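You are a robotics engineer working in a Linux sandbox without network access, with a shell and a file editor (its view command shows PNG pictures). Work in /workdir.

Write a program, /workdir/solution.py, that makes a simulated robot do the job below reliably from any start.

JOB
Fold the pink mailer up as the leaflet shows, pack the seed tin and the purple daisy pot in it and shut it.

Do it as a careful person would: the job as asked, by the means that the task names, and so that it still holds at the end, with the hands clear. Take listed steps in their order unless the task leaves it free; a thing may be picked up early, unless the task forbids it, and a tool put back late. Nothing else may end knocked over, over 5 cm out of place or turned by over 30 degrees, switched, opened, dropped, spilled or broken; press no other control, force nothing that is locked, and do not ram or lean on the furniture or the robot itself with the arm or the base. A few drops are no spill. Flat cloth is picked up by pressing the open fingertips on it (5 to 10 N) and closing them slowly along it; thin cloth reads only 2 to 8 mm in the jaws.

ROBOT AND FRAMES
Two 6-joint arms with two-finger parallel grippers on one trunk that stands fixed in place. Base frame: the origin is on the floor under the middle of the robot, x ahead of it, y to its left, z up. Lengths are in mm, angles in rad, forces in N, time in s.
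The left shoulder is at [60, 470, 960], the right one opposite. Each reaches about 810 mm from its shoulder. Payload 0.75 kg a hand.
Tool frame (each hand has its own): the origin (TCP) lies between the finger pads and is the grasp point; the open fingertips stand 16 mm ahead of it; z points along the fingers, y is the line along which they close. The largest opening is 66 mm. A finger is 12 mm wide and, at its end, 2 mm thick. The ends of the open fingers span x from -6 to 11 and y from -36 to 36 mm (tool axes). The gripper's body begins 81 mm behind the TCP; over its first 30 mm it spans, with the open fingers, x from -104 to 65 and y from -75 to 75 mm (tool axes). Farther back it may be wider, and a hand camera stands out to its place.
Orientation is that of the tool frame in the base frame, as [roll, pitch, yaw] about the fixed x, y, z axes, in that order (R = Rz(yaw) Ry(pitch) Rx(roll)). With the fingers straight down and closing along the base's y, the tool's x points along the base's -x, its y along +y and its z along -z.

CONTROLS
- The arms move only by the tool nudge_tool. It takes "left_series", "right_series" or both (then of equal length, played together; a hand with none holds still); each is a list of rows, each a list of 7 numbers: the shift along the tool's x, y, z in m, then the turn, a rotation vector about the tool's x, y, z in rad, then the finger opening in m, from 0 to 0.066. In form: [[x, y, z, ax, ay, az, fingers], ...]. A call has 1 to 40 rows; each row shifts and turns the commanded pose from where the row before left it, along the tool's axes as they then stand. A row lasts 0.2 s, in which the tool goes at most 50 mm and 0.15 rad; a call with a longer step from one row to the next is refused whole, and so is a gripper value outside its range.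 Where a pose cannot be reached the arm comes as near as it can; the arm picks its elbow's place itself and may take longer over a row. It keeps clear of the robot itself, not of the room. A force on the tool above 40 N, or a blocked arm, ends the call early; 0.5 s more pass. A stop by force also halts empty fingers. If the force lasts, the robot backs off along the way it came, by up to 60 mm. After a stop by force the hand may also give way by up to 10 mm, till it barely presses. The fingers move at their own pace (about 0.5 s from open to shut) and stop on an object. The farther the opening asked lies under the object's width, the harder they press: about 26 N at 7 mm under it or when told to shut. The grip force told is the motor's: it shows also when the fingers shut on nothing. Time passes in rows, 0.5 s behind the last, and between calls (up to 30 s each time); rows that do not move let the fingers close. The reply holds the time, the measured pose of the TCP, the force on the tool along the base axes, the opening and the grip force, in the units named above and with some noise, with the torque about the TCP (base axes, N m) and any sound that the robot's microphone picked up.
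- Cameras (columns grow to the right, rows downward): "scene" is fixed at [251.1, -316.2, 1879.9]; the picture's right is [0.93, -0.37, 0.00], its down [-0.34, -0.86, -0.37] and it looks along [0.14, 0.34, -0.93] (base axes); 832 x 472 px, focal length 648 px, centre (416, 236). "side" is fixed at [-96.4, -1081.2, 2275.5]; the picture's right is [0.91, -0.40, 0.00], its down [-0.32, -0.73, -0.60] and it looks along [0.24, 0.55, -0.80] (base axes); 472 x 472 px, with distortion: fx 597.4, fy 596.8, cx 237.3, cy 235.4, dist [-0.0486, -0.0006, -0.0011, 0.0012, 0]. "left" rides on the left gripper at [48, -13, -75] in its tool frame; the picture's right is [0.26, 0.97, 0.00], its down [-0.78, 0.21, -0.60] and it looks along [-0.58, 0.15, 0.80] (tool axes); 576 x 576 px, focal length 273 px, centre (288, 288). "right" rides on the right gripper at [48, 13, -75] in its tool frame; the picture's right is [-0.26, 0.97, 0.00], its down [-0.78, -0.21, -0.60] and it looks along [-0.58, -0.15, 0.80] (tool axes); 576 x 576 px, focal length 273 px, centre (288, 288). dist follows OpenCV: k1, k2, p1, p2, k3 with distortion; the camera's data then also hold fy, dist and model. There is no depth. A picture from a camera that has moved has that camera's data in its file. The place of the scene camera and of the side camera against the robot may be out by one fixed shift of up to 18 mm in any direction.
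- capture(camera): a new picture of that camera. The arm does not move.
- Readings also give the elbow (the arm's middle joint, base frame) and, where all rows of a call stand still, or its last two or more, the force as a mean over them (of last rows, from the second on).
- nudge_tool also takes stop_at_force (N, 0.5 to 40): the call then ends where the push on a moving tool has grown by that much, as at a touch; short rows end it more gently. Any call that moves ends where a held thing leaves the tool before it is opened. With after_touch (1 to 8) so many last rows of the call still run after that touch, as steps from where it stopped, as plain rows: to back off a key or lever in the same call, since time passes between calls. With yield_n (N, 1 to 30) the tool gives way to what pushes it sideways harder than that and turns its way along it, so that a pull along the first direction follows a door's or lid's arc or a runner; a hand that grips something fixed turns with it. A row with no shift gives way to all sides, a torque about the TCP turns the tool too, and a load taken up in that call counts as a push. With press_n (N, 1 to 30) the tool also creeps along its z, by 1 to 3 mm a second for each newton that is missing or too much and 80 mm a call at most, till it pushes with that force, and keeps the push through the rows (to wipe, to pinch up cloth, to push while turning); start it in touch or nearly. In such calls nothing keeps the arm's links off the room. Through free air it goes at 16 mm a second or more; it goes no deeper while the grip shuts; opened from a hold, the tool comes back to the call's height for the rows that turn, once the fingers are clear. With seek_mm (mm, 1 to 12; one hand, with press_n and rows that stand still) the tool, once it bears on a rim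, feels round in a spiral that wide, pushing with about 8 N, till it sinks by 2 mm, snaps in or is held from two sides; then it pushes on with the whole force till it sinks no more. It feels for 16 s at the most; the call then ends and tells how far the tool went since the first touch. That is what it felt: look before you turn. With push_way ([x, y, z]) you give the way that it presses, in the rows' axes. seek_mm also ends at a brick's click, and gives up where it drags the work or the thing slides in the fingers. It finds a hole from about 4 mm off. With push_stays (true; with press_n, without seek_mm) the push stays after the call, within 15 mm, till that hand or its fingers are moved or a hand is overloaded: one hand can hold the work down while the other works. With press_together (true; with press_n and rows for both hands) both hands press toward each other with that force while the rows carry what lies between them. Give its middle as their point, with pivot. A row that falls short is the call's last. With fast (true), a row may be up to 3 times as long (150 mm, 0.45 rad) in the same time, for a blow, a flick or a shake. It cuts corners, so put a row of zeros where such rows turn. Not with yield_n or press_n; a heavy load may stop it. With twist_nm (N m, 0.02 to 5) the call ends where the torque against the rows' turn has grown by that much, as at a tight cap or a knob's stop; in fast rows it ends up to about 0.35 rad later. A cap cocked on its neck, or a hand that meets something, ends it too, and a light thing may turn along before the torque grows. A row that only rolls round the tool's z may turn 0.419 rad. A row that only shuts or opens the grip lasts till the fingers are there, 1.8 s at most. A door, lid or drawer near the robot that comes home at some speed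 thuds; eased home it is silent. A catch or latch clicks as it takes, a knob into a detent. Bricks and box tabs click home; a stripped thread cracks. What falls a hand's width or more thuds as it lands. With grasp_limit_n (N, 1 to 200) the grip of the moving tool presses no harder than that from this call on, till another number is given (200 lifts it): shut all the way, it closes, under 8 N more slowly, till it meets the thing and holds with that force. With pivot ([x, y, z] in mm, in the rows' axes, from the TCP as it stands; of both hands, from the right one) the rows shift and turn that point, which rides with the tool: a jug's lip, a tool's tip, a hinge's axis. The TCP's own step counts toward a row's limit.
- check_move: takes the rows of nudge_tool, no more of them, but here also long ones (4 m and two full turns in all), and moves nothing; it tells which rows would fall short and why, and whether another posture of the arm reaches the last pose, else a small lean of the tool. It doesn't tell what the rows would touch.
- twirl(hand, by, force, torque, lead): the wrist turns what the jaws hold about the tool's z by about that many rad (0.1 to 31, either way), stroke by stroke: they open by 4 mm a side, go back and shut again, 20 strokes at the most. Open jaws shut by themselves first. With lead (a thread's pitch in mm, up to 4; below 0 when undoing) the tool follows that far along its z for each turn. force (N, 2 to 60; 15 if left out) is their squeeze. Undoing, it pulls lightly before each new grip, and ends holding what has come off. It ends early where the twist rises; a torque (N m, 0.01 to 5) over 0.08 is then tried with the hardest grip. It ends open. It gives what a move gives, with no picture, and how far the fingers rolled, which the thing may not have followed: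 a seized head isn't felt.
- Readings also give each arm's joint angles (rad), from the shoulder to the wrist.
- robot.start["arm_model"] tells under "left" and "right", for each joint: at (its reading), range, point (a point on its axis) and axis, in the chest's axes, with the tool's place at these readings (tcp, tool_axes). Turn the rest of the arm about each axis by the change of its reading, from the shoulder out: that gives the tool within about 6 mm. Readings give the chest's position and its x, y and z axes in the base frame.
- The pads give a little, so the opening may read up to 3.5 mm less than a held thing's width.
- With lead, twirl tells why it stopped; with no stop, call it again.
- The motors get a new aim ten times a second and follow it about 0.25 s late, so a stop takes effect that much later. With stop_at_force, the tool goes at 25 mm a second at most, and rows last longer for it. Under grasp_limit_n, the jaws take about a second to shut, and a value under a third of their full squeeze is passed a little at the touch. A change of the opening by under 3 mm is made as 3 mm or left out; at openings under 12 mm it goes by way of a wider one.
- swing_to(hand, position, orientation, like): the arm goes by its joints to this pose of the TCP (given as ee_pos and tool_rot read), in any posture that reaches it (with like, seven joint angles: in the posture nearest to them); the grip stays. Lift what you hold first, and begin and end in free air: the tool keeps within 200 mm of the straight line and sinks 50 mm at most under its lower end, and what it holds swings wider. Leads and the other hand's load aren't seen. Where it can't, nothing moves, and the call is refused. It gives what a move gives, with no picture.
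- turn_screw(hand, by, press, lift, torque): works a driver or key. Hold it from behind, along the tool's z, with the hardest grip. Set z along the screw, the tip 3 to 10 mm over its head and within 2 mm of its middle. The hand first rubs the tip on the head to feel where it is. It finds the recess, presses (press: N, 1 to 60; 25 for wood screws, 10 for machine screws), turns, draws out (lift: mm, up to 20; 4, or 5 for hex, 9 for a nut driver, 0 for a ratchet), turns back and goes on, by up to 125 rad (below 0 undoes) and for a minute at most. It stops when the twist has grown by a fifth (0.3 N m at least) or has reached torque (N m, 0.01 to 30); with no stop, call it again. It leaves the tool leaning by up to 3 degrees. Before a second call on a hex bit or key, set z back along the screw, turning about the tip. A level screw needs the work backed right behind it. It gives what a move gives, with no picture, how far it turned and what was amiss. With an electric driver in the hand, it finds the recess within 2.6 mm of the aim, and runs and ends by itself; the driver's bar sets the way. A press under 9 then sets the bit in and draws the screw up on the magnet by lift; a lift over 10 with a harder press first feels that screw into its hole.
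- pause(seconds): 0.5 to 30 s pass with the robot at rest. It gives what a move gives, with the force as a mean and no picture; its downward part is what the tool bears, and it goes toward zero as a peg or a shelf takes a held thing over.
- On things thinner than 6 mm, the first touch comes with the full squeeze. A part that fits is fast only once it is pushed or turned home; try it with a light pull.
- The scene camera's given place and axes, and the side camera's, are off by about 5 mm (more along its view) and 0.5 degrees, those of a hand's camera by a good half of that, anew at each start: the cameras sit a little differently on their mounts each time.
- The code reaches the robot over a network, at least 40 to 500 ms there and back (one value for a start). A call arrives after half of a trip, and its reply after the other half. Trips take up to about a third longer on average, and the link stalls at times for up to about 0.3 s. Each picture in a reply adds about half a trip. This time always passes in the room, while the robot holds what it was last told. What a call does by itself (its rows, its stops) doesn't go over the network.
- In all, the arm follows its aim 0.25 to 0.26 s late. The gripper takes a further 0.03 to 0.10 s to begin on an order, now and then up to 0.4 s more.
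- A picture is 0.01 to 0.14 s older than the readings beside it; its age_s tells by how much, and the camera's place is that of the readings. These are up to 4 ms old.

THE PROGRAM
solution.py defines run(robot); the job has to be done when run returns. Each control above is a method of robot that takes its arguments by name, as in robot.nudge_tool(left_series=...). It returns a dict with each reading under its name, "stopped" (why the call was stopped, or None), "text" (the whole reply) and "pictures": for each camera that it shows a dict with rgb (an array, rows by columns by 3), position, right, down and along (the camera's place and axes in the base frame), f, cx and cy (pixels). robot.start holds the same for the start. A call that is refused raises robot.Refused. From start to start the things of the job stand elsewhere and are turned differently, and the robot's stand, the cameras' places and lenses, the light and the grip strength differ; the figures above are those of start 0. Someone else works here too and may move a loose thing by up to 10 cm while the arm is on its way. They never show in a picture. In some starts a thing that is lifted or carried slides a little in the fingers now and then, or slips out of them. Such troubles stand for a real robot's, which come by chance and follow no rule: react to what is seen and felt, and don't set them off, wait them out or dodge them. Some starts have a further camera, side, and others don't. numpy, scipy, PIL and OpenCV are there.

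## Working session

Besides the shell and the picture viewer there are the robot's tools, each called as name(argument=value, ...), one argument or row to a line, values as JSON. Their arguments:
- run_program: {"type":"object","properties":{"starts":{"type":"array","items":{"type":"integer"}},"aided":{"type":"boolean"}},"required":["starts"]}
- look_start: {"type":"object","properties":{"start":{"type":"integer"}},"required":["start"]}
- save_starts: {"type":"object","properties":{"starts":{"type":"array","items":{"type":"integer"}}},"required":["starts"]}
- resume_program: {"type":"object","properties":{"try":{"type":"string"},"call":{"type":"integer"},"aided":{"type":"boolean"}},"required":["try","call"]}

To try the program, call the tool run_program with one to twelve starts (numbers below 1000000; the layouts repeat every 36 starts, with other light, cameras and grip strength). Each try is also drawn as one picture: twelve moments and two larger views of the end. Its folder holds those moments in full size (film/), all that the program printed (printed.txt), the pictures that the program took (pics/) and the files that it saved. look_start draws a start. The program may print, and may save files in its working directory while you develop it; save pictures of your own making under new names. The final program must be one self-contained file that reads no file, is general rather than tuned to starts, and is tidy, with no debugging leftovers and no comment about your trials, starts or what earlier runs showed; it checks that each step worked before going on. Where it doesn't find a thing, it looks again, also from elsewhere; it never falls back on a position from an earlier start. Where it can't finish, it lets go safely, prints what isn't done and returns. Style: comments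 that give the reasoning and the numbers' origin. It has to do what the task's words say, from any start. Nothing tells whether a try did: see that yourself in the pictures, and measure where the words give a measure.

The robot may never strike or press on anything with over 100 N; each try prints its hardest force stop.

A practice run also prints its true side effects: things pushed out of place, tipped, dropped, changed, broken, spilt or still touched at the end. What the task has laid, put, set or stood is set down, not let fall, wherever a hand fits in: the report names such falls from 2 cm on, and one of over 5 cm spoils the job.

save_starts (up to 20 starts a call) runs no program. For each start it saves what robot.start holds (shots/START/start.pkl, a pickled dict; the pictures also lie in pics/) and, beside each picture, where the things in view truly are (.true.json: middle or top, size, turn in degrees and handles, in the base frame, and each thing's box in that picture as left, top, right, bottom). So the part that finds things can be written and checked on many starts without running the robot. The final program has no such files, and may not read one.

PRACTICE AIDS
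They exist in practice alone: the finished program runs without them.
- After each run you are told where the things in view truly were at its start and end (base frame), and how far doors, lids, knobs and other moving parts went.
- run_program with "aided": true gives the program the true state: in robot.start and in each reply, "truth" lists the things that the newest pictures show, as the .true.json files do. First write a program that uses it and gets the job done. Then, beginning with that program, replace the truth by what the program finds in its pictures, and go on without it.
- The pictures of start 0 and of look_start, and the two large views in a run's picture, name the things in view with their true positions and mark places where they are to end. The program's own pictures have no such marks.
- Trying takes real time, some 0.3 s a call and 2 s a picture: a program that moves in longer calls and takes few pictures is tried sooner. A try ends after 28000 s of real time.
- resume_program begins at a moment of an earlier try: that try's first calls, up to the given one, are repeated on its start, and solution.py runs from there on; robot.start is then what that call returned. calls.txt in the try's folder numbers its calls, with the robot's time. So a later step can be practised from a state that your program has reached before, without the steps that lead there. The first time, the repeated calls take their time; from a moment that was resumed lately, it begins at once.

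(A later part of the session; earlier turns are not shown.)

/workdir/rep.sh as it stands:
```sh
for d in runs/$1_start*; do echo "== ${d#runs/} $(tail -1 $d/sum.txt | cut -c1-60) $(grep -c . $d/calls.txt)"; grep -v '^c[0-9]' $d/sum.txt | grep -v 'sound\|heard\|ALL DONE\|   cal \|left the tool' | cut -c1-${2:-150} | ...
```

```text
truly, at the start (base frame, mm): pink mailer middle [316.0, 40.0, 741.0], turned -66.0 degrees; seed tin middle [510.0, -41.0, 749.0], turned -77.0 degrees; pink mailer inside top [320.0, 42.0, 743.0], turned -66.0 degrees; purple daisy pot middle [582.0, -50.0, 758.0], turned 8.0 degrees; pink mailer left back ear middle [351.0, 170.0, 741.0], turned to 0.0 degrees (shut 90.0, open 0.0); pink mailer left lid wing middle [433.0, 198.0, 741.0], turned to 0.0 degrees (shut 90.0, open 0.0); pink mailer left outer wall middle [268.0, 146.0, 741.0], turned to -0.0 degrees (shut 90.0, open 0.0); pink mailer left wall top middle [254.0, 179.0, 741.0], turned to 0.0 degrees (shut 90.0, open 0.0); pink mailer back wall middle [395.0, 76.0, 741.0], turned to -0.0 degrees (shut 90.0, open 0.0); pink mailer left inner wall middle [239.0, 211.0, 741.0], turned to 0.0 degrees (shut 90.0, open 0.0); pink mailer lid middle [472.0, 111.0, 741.0], turned to -0.0 degrees (shut 90.0, open 0.0); pink mailer tuck flap middle [546.0, 144.0, 741.0], turned to -0.0 degrees (shut 90.0, open 0.0); pink mailer left front ear middle [196.0, 100.0, 741.0], turned to -0.0 degrees (shut 90.0, open 0.0); pink mailer right back ear middle [436.0, -19.0, 741.0], turned to 0.0 degrees (shut 90.0, open 0.0); pink mailer right lid wing middle [512.0, 23.0, 741.0], turned to 0.0 degrees (shut 90.0, open 0.0); pink mailer front wall middle [238.0, 5.0, 741.0], turned to 0.0 degrees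 (shut 90.0, open 0.0)
truly, at the end (base frame, mm): pink mailer middle [381.0, 25.0, 741.0], turned -89.0 degrees; seed tin middle [377.0, 8.0, 752.0], turned -85.0 degrees; pink mailer inside top [385.0, 25.0, 743.0], turned -89.0 degrees; purple daisy pot middle [396.0, 56.0, 761.0], turned 21.0 degrees; pink mailer right wall top middle [383.0, -55.0, 806.0], turned to 91.7 degrees (shut 90.0, open 0.0); pink mailer left wall top middle [379.0, 105.0, 806.0], turned to 92.9 degrees (shut 90.0, open 0.0); pink mailer right outer wall middle [384.0, -58.0, 774.0], turned to 89.6 degrees (shut 90.0, open 0.0); pink mailer left outer wall middle [379.0, 109.0, 774.0], turned to 89.6 degrees (shut 90.0, open 0.0); pink mailer right lid wing middle [384.0, -45.0, 780.0], turned to 93.9 degrees (shut 90.0, open 0.0); pink mailer right inner wall middle [383.0, -51.0, 774.0], turned to 87.7 degrees (shut 90.0, open 0.0); pink mailer right back ear middle [413.0, -54.0, 772.0], turned to 89.5 degrees (shut 90.0, open 0.0); pink mailer left back ear middle [409.0, 106.0, 772.0], turned to 90.0 degrees (shut 90.0, open 0.0); pink mailer left lid wing middle [381.0, 96.0, 780.0], turned to 91.6 degrees (shut 90.0, open 0.0); pink mailer right front ear middle [353.0, -56.0, 773.0], turned to 89.5 degrees (shut 90.0, open 0.0); pink mailer left inner wall middle [379.0, 101.0, 774.0], turned to 86.5 degrees (shut 90.0, open 0.0); pink mailer left front ear middle [349.0, 104.0, 773.0], turned to 89.9 degrees (shut 90.0, open 0.0)
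truly, parts that move: pink mailer left back ear turns from 90 (shut) to 0 (open) degrees: 0 at the start, -17.1 to 172 on the way, 90 at the end; pink mailer left lid wing turns from 90 (shut) to 0 (open) degrees: 0 at the start, -2.7 to 172 on the way, 91.6 at the end; pink mailer left outer wall turns from 90 (shut) to 0 (open) degrees: -0 at the start, -0 to 90.7 on the way, 89.6 at the end; pink mailer left wall top turns from 90 (shut) to 0 (open) degrees: 0 at the start, 0 to 94.1 on the way, 92.9 at the end; pink mailer back wall turns from 90 (shut) to 0 (open) degrees: -0 at the start, -0 to 149.3 on the way, 90.5 at the end; pink mailer left inner wall turns from 90 (shut) to 0 (open) degrees: 0 at the start, 0 to 110.4 on the way, 86.5 at the end; pink mailer lid turns from 90 (shut) to 0 (open) degrees: -0 at the start, -9.1 to 91.4 on the way, 91.3 at the end; pink mailer tuck flap turns from 90 (shut) to 0 (open) degrees: -0 at the start, -0 to 111.4 on the way, 88.3 at the end

start 2031: the program ran to its end; ended at 1752 s after 741 calls; force stops 0; side effects: none; picture: runs/089_start2031/film.png
truly, at the start (base frame, mm): pink mailer middle [274.0, -14.0, 741.0], turned -107.0 degrees; seed tin middle [485.0, -225.0, 749.0], turned -66.0 degrees; pink mailer inside top [278.0, -15.0, 743.0], turned -107.0 degrees; purple daisy pot middle [383.0, -258.0, 758.0], turned -4.0 degrees; pink mailer left back ear middle [386.0, 60.0, 741.0], turned to 0.0 degrees (shut 90.0, open 0.0); pink mailer back wall middle [357.0, -40.0, 741.0], turned to -0.0 degrees (shut 90.0, open 0.0); pink mailer left outer wall middle [308.0, 97.0, 741.0], turned to -0.0 degrees (shut 90.0, open 0.0); pink mailer left wall top middle [319.0, 131.0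, 741.0], turned to 0.0 degrees (shut 90.0, open 0.0); pink mailer left lid wing middle [466.0, 26.0, 741.0], turned to 0.0 degrees (shut 90.0, open 0.0); pink mailer lid middle [437.0, -65.0, 741.0], turned to -0.0 degrees (shut 90.0, open 0.0); pink mailer left inner wall middle [330.0, 164.0, 741.0], turned to 0.0 degrees (shut 90.0, open 0.0); pink mailer left front ear middle [223.0, 110.0, 741.0], turned to -0.0 degrees (shut 90.0, open 0.0); pink mailer front wall middle [192.0, 12.0, 741.0], turned to 0.0 degrees (shut 90.0, open 0.0); pink mailer right back ear middle [324.0, -139.0, 741.0], turned to 0.0 degrees (shut 90.0, open 0.0); pink mailer right outer wall middle [239.0, -125.0, 741.0], turned to -0.0 degrees (shut 90.0, open 0.0); pink mailer right lid wing middle [409.0, -157.0, 741.0], turned to 0.0 degrees (shut 90.0, open 0.0)
truly, at the end (base frame, mm): pink mailer middle [389.0, 18.0, 741.0], turned -91.0 degrees; seed tin middle [387.0, -1.0, 752.0], turned -79.0 degrees; pink mailer inside top [393.0, 18.0, 743.0], turned -91.0 degrees; purple daisy pot middle [410.0, 44.0, 761.0], turned 2.0 degrees; pink mailer right wall top middle [387.0, -62.0, 806.0], turned to 93.2 degrees (shut 90.0, open 0.0); pink mailer left wall top middle [391.0, 98.0, 806.0], turned to 92.8 degrees (shut 90.0, open 0.0); pink mailer right outer wall middle [387.0, -66.0, 774.0], turned to 89.6 degrees (shut 90.0, open 0.0); pink mailer right back ear middle [417.0, -63.0, 772.0], turned to 89.9 degrees (shut 90.0, open 0.0); pink mailer right lid wing middle [389.0, -53.0, 780.0], turned to 93.9 degrees (shut 90.0, open 0.0); pink mailer left outer wall middle [391.0, 101.0, 774.0], turned to 89.6 degrees (shut 90.0, open 0.0); pink mailer right inner wall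 middle [387.0, -59.0, 774.0], turned to 86.2 degrees (shut 90.0, open 0.0); pink mailer right front ear middle [357.0, -61.0, 773.0], turned to 89.9 degrees (shut 90.0, open 0.0); pink mailer left lid wing middle [392.0, 88.0, 780.0], turned to 93.2 degrees (shut 90.0, open 0.0); pink mailer left back ear middle [421.0, 97.0, 772.0], turned to 90.0 degrees (shut 90.0, open 0.0); pink mailer left inner wall middle [391.0, 94.0, 774.0], turned to 86.5 degrees (shut 90.0, open 0.0); pink mailer left front ear middle [361.0, 98.0, 773.0], turned to 90.0 degrees (shut 90.0, open 0.0)
truly, parts that move: pink mailer left back ear turns from 90 (shut) to 0 (open) degrees: 0 at the start, -19 to 172 on the way, 90 at the end; pink mailer back wall turns from 90 (shut) to 0 (open) degrees: -0 at the start, -0 to 150.5 on the way, 91.2 at the end; pink mailer left outer wall turns from 90 (shut) to 0 (open) degrees: -0 at the start, -0.4 to 90.9 on the way, 89.6 at the end; pink mailer left wall top turns from 90 (shut) to 0 (open) degrees: 0 at the start, 0 to 94.1 on the way, 92.8 at the end; pink mailer left lid wing turns from 90 (shut) to 0 (open) degrees: 0 at the start, -3.7 to 172 on the way, 93.2 at the end; pink mailer lid turns from 90 (shut) to 0 (open) degrees: -0 at the start, -8.9 to 91.4 on the way, 91.3 at the end; pink mailer left inner wall turns from 90 (shut) to 0 (open) degrees: 0 at the start, 0 to 109.5 on the way, 86.5 at the end; pink mailer left front ear turns from 90 (shut) to 0 (open) degrees: -0 at the start, -10.4 to 172 on the way, 90 at the end
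```

```bash
cd /workdir; sh rep.sh 089 170 10; ls -d runs/088* 2>/dev/null | wc -l
```

```text
== 089_start2021 ALL DONE [426] MB 698
trying again to move the purple daisy pot aside: the purple daisy pot is not in the jaws
   MOVED 80 purple daisy pot [ 383.5 -258.6] [ 471.7 -300.3] [ 470.9 -300.9]
   >> 334 left hand out of reach, approached as far as the arm can: row 20 (row 20: the arm can't take that pose from this posture; short by 9.0 mm an
   BRANCH 334 bear_down.travel [ 1.   0.7  1.3 -0.1  1.1 -2.1] [ 0.8 -0.1  1.9 -1.7 -0.   0.5]
== 089_start2026 ALL DONE [388] MB 687
== 089_start2031 ALL DONE [378] MB 741
   >> 641 right hand out of reach, approached as far as the arm can: row 8 (row 8: the arm can't take that pose from this posture; short by 6.0 mm and
   BRANCH 641 stand_by.travel [ 0.2  0.2  1.9  1.   1.  -1.8] [ 0.6  0.2  2.2  0.5 -0.  -0.6]
== 089_start234 ALL DONE [392] MB 634
   MOVED 317 seed tin [ 539.6 -250.4] [420.2 -15.2] [ 539.2 -251.4]
   MOVED 337 seed tin [ 539.6 -250.4] [420.6 -17.3] [ 539.2 -251.4]
   MOVED 354 seed tin [ 539.6 -250.4] [420.7 -17.6] [ 539.2 -251.4]
== 089_start3618 ALL DONE [427] MB 652
trying again to move the seed tin aside: the seed tin is not in the jaws
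   >> 571 right hand out of reach, approached as far as the arm can: row 8 (row 8: the arm can't take that pose from this posture; short by 5.0 mm and
   BRANCH 571 stand_by.travel [ 0.3  0.2  1.9  0.9  1.1 -1.9] [ 0.6  0.2  2.2  0.4 -0.  -0.7]
== 089_start450 NOT DONE prise up a lid wing 239
trying again to prise up a lid wing: something holds up the right hand
trying again to prise up a lid wing: something holds up the right hand
   L 126  err [-0.3 -0.3 -0.1] tuck+106? 2.8s 
trying again to prise up a lid wing: something holds up the right hand
   L 141  err [-0.1  0.3 -0.1] tuck+140? 2.8s 
   L 160  err [-0.2 -0.2 -0. ] tuck+140? 0.3s 
   L 178  err [-0.4 -0.4 -0. ] tuck+140? 0.3s 
   L 185  err [-0.5 -0.6  0.4] tuck+140 0.2s 
trying again to prise up a lid wing: something holds up the left hand
   L 196  err [-0.4 -0.5 -0.2] tuck+140? 2.9s 
== 089_start594 ALL DONE [386] MB 644
== 089_start630 ALL DONE [386] MB 668
   >> 298 left hand out of reach, approached as far as the arm can: row 11 (row 11: the arm can't take that pose from this posture; short by 7.0 mm an
   BRANCH 298 fold_ear.travel [ 0.6  0.5  2.4 -0.9 -0.7  0.2] [ 0.5  0.2  2.3  0.1  0.  -0.9]
== 089_start702 ALL DONE [388] MB 609
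== 089_start738 NOT DONE move the seed tin aside 99
trying again to move the seed tin aside: the seed tin is not in sight
trying again to move the seed tin aside: no clear way for the right arm
trying again to move the seed tin aside: no clear way for the right arm
trying again to move the seed tin aside: no clear way for the right arm
trying again to move the seed tin aside: no clear way for the right arm
trying again to move the seed tin aside: no clear way for the right arm
NOT DONE move the seed tin aside
0
```

View /workdir/runs/089_start450/film.png

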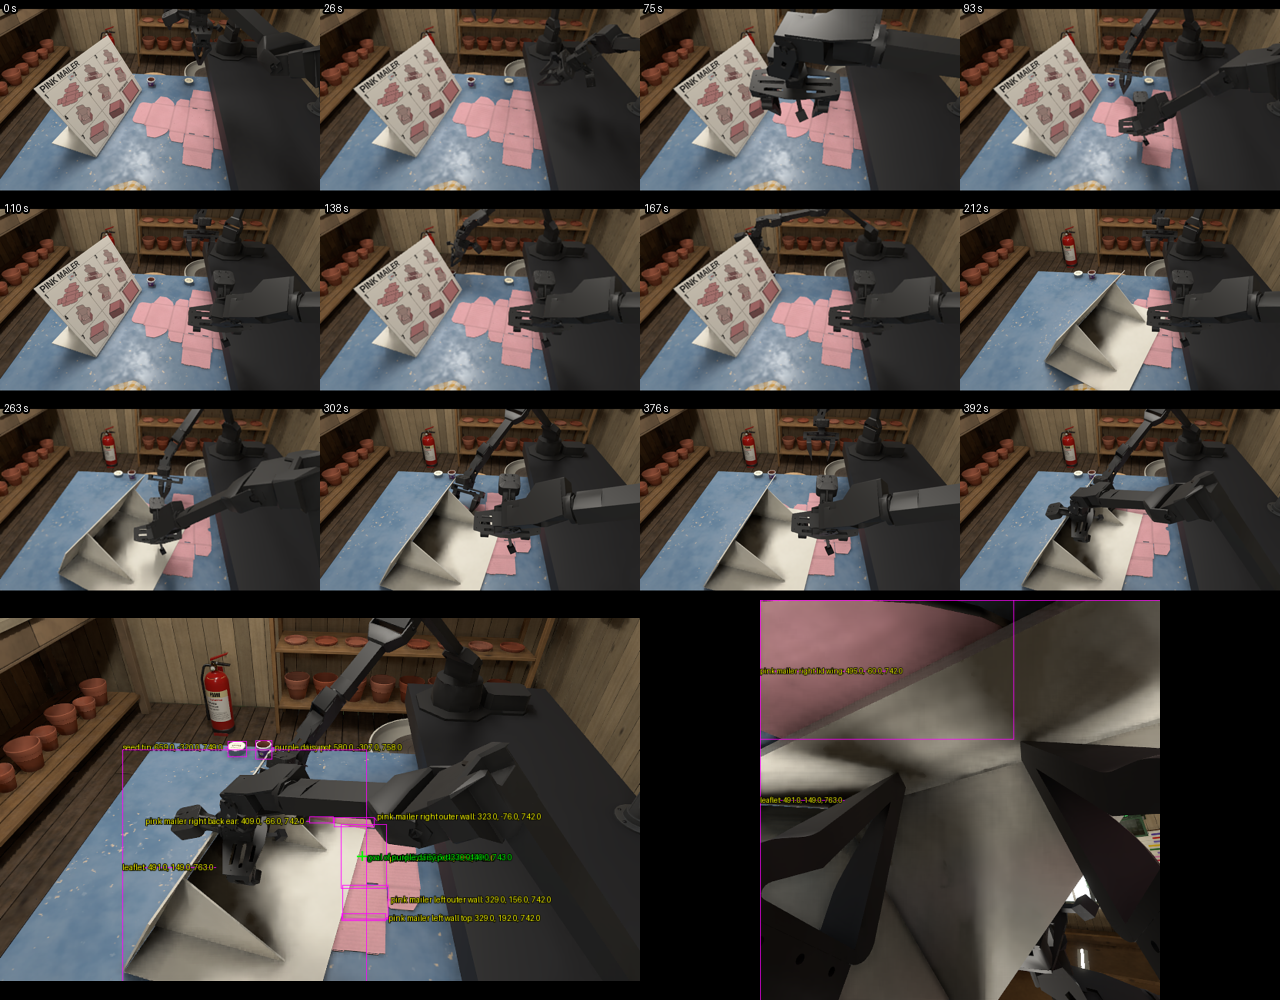

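```bash
cd /workdir; ls runs | tail -12; wc -l src/*.py; cat runs/089_start450/out.txt | head -120
```

```text
087_start3627
087_start3632
089_start2021
089_start2026
089_start2031
089_start234
089_start3618
089_start450
089_start594
089_start630
089_start702
089_start738
   154 src/1_kin.py
    67 src/2_model.py
   398 src/3_arm.py
   512 src/4_see.py
   988 src/5_job.py
   166 src/dev.py
     8 src/exp.py
    68 src/fake.py
  2361 total
start 450
-- find the mailer
1 survey.travel |l [413 278 322] e[0 0 9] F[-3 1 -2] box(236,3,-8,t0)
3 survey.travel |r [413 -277 320] e[0 1 7] F[-4 -1 -2] box(236,3,-8,t0)
   TEXT 5 taken
6 survey.travel |l [41 145 178] e[1 0 0] F[0 0 3] box(-16,25,1,t0)
7 SIGHT left True [236.7   0.   -8.2] [ 0.1 -0.1 -0.2  1.   0.1  0.1]
8 survey.travel |l [-31 89 195] e[-1 1 -1] F[4 -5 -1] box(-1,3,-0,t0)
9 SIGHT left True [236.1  -0.   -7.9] [ 0.  -0.2 -0.1  1.1 -0.1  0.3]
10 survey.travel |l [-40 -2 212] e[1 0 1] F[0 7 0] box(-0,3,-0,t0)
11 SIGHT left True [236.1   1.1  -8.2] [-0.  -0.4 -0.2  0.7  0.3  0.2]
12 survey.travel |l [66 143 182] e[0 1 1] F[-5 2 0] box(-0,2,0,t0)
13 SIGHT left True [236.4   0.7  -8.3] [-0.  -0.4 -0.3  0.6  0.2  0.2]
14 survey.travel |l [16 90 210] e[1 -2 2] F[1 -1 -3] box(-1,3,0,t0)
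15 SIGHT left True [236.4   0.6  -8.3] [ 0.  -0.4 -0.3  0.6  0.2  0.2]
16 survey.travel |l [114 321 314] e[-2 -3 1] F[-5 0 -4] box(-1,3,0,t0)
17 survey.travel |r [82 -142 177] e[-2 -1 -1] F[0 1 2] box(-1,3,0,t0)
18 SIGHT right True [234.9   1.7  -8.3] [-1.4 -0.5 -0.   3.1  1.9  3.2]
19 survey.travel |r [-2 -107 198] e[0 1 2] F[3 5 0] box(1,2,0,t0)
20 SIGHT right True [232.5   2.5  -8.6] [-1.  -0.8  0.4  3.3  1.4  3.7]
21 survey.travel |r [-37 -23 213] e[0 1 1] F[2 -5 -2] box(3,1,0,t0)
22 SIGHT right True [234.8   3.9  -8.4] [-1.1 -0.1 -0.4  3.1  1.6  3.5]
23 survey.travel |r [105 -131 180] e[-1 0 0] F[-4 -3 0]
24 SIGHT right True [234.7   3.8  -8.4] [-1.1 -0.1 -0.4  3.1  1.6  3.6]
25 survey.travel |r [42 -99 210] e[-1 -1 2] F[0 1 -3] box(2,-0,0,t0)
26 SIGHT right True [234.5   4.   -8.4] [-1.  -0.1 -0.4  3.1  1.6  3.6]
27 survey.travel |r [216 -251 314] e[2 -1 1] F[-5 -3 -2] box(2,-0,0,t0)
29 bear_down.travel |l [87 103 40] e[2 -2 1] F[-4 3 2] box(2,-0,0,t0)
30 survey.bear_down |l [86 104 18] e[1 -1 3] F[-2 2 2] box(2,-0,0,t0)
32 survey.bear_down |l [87 105 9] e[2 0 0] F[-3 2 3] box(2,-0,0,t0)
   TEXT 33 left_mean force: [-3.1, 3.61, 10.16]
   TEXT 33 right_mean force: [-3.54, -1.45, -1.1]
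33 survey |l [87 105 4] e[2 0 0] F[-4 3 10] box(2,-1,-0,t0)
34 survey |l [88 104 4] e[3 -1 2] F[-5 6 14] box(3,-1,0,t0)
35 survey |l [88 104 4] e[3 -1 4] F[-7 7 18] box(3,-2,-0,t0)
36 survey |l [88 103 4] e[3 -2 6] F[-8 8 20] box(4,-2,-0,t0)
37 survey.release |l [85 104 28] e[0 -1 0] F[3 -3 -5] box(4,-3,-0,t0)
38 bear_down.travel |r [179 -100 40] e[1 0 1] F[1 0 3] box(4,-3,0,t0)
39 survey.bear_down |r [177 -102 14] e[-1 -2 -1] F[-1 -3 3] box(4,-3,0,t0)
43 survey.bear_down |r [177 -99 9] e[-1 1 0] F[-3 -3 4] box(4,-3,0,t0)
44 survey |r [177 -99 5] e[-1 1 1] F[-6 -6 13] box(4,-2,0,t0)
45 survey |r [178 -98 5] e[0 2 3] F[-5 -7 17] box(5,-1,0,t0)
46 survey |r [179 -97 5] e[1 3 5] F[-7 -9 18] box(5,-1,1,t0)
47 survey.release |r [179 -98 32] e[1 2 2] F[3 4 -5] box(5,-1,0,t0)
52 LOOK [238.3   3.3  -8.3]  | err [-1.6  0.6 -0. ]  0.3s 
# c52 find the mailer [240   3  -8]
#    cal [ 0.1 -0.4 -0.3  0.6  0.2  0.2] [-1.1 -0.1 -0.4  3.1  1.6  3.6] 10 err [-1.6  0.6 -0. ]
-- find the seed tin
54 THING seed tin [ 271.9 -278.2] err [-0.4  1.2]
# c54 find the seed tin [238   3  -8]
-- find the purple daisy pot
56 THING purple daisy pot [ 467.7 -245.7] err [0.3 0.8]
# c56 find the purple daisy pot [238   3  -8]
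-- move the purple daisy pot aside
58 THING purple daisy pot [ 468.  -245.5] err [0.6 0.9]
59 hover.travel |r [263 -209 91] e[0 4 -1] F[-4 -3 1]
63 THING purple daisy pot [ 468.  -247.7] err [ 0.6 -1.3]
64 park.pick |r [262 -215 47] e[-2 0 3] F[1 1 2]
68 pick.grasp |r [262 -216 19] e[-1 0 -2] F[-2 -1 2]
69 pick.grasp |r [264 -215 19] e[0 0 -2] F[0 -1 1] w41.1
70 park.carry |r [261 -212 39] e[-2 1 0] F[0 -1 -4] w41.1
71 park.carry |r [378 -261 36] e[-1 -2 -3] F[-5 -3 1] w41.1
75 park.set_down |r [379 -259 26] e[0 0 -2] F[-1 -1 2] w41.1
76 park.set_down |r [380 -260 19] e[1 0 2] F[-3 -2 7] w41.1
77 park.set_down |r [380 -259 16] e[1 0 -1] F[-2 -1 2] w48.9
78 park.set_down |r [378 -259 85] e[-1 0 -1] F[1 0 -4] w48.9
79 THING purple daisy pot [ 578.5 -307.5] err [ 0.1 -1.1]
# c79 move the purple daisy pot aside [238   3  -8]
-- move the seed tin aside
81 THING seed tin [ 271.8 -278.5] err [-0.6  1. ]
82 hover.travel |r [75 -272 60] e[1 2 0] F[3 4 -3]
84 THING seed tin [ 270.2 -280.5] err [-2.2 -1. ]
85 park.pick |r [73 -276 26] e[1 0 0] F[1 1 3]
86 pick.grasp |r [73 -276 6] e[0 0 -1] F[0 0 2]
87 pick.grasp |r [73 -276 5] e[1 0 -2] F[0 1 4] w48.3
88 park.carry |r [74 -275 54] e[0 -1 -1] F[2 -1 -3] w48.3
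89 park.carry |r [458 -265 54] e[-2 -1 -1] F[-10 -5 0] w48.3
93 park.set_down |r [459 -262 11] e[-2 2 -3] F[0 -1 1] w48.3
94 park.set_down |r [459 -262 5] e[-1 2 2] F[-9 -3 7] w48.3
95 park.set_down |r [460 -262 2] e[-1 2 -1] F[-7 -3 6] w56.4
96 park.set_down |r [461 -262 78] e[1 2 6] F[2 2 -4] w56.4
97 THING seed tin [ 656.2 -319.9] err [-1.2 -0.5]
# c97 move the seed tin aside [238   3  -8]
-- prise up a lid wing
98 bear_down.travel |l [86 104 34] e[1 -1 -1] F[-3 3 2]
99 slide.bear_down |l [86 104 10] e[1 -1 -1] F[-3 2 4]
100 slide.bear_down |l [86 105 4] e[1 0 -1] F[-3 1 15]
102 bear_down.travel |r [187 -92 59] e[9 8 24] F[-10 -12 30]
# trying again to prise up a lid wing: something holds up the right hand
103 recover |r [195 -94 61] e[17 6 26] F[-1 -5 25] w12.6
104 recover.back_off |r [179 -142 106] e[1 -1 1] F[5 5 -4] w14.1
105 recover.release |l [84 104 34] e[-1 -1 -1] F[4 -3 -6]
110 LOOK [238.    3.5  -8.3] front=2 back=-0 lid=0 tuck=-1 LO=0 LT=-0 LI=-0 LFE=0 LBE=-0 LW=-0 RO=0 RT=-0 RI=-0 RFE=0 RBE=0 RW=-0 | err [-0.3 -0.3  0.1]  3.1s 
111 bear_down.travel |l [85 106 35] e[0 1 0] F[-2 3 2]
112 slide.bear_down |l [86 104 12] e[1 -1 1] F[-3 2 3]
115 slide.bear_down |l [87 104 7] e[2 -1 2] F[-4 4 21]
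116 bear_down.travel |r [180 -102 34] e[2 -2 -1] F[-6 -7 4]
118 slide.bear_down |r [185 -96 24] e[7 4 13] F[-8 -13 21] box(2,-1,1,t0)
# trying again to prise up a lid wing: something holds up the right hand
119 recover |r [184 -95 23] e[6 5 12] F[-6 -7 17] w12.6 box(5,-3,2,t0)
120 recover.back_off |r [178 -142 81] e[0 -1 0] F[4 3 -4] w14.1 box(5,-3,2,t0)
121 recover.release |l [85 104 35] e[0 -1 0] F[4 -3 -5] box(5,-3,2,t0)
126 LOOK [242.4  -0.1  -6. ] front=2 back=-0 lid=0 tuck=106 LO=0 LT=-0 LI=-0 LFE=0 LBE=-0 LW=-0 RO=0 RT=-0 RI=0 RFE=-1 RBE=0 RW=-0 | err [-0.3 -0.3 -0.1] tuck+106? 2.8s 
#    L 126  err [-0.3 -0.3 -0.1] tuck+106? 2.8s 
127 bear_down.travel |l [85 105 35] e[0 0 0] F[-3 3 2]
128 slide.bear_down |l [84 105 13] e[-1 0 2] F[-2 1 2]
130 slide.bear_down |l [87 103 8] e[2 -2 3] F[-5 4 22]
131 bear_down.travel |r [178 -102 34] e[0 -2 -1] F[-5 -5 3] box(2,-1,0,t0)
133 slide.bear_down |r [185 -95 25] e[7 5 14] F[-10 -13 18] box(4,-2,1,t0)
# trying again to prise up a lid wing: something holds up the right hand
134 recover |r [184 -94 24] e[6 6 13] F[-5 -7 17] w12.6 box(6,-3,2,t0)
135 recover.back_off |r [177 -142 83] e[1 -1 2] F[4 4 -3] w14.1 box(7,-3,2,t0)
136 recover.release |l [87 105 35] e[2 0 0] F[4 -3 -5] box(7,-3,2,t0)
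141 LOOK [248.9  -3.8  -3.9] front=0 back=0 lid=-0 tuck=140 LO=0 LT=0 LI=0 LFE=2 LBE=-0 LW=-0 RO=0 RT=-0 RI=1 RFE=-0 RBE=0 RW=1 | err [-0.1  0.3 -0.1] tuck+140? 2.8s 
#    L 141  err [-0.1  0.3 -0.1] tuck+140? 2.8s 
142 bear_down.travel |l [84 107 35] e[-1 2 0] F[-3 3 2]
143 slide.bear_down |l [85 106 13] e[0 1 2] F[-1 2 2]
145 slide.bear_down |l [87 104 8] e[2 -1 3] F[-5 6 20]
146 bear_down.travel |r [85 -105 34] e[0 0 -1] F[-2 -3 2]
147 slide.bear_down |r [85 -106 11] e[0 -1 0] F[-3 -3 3]
```

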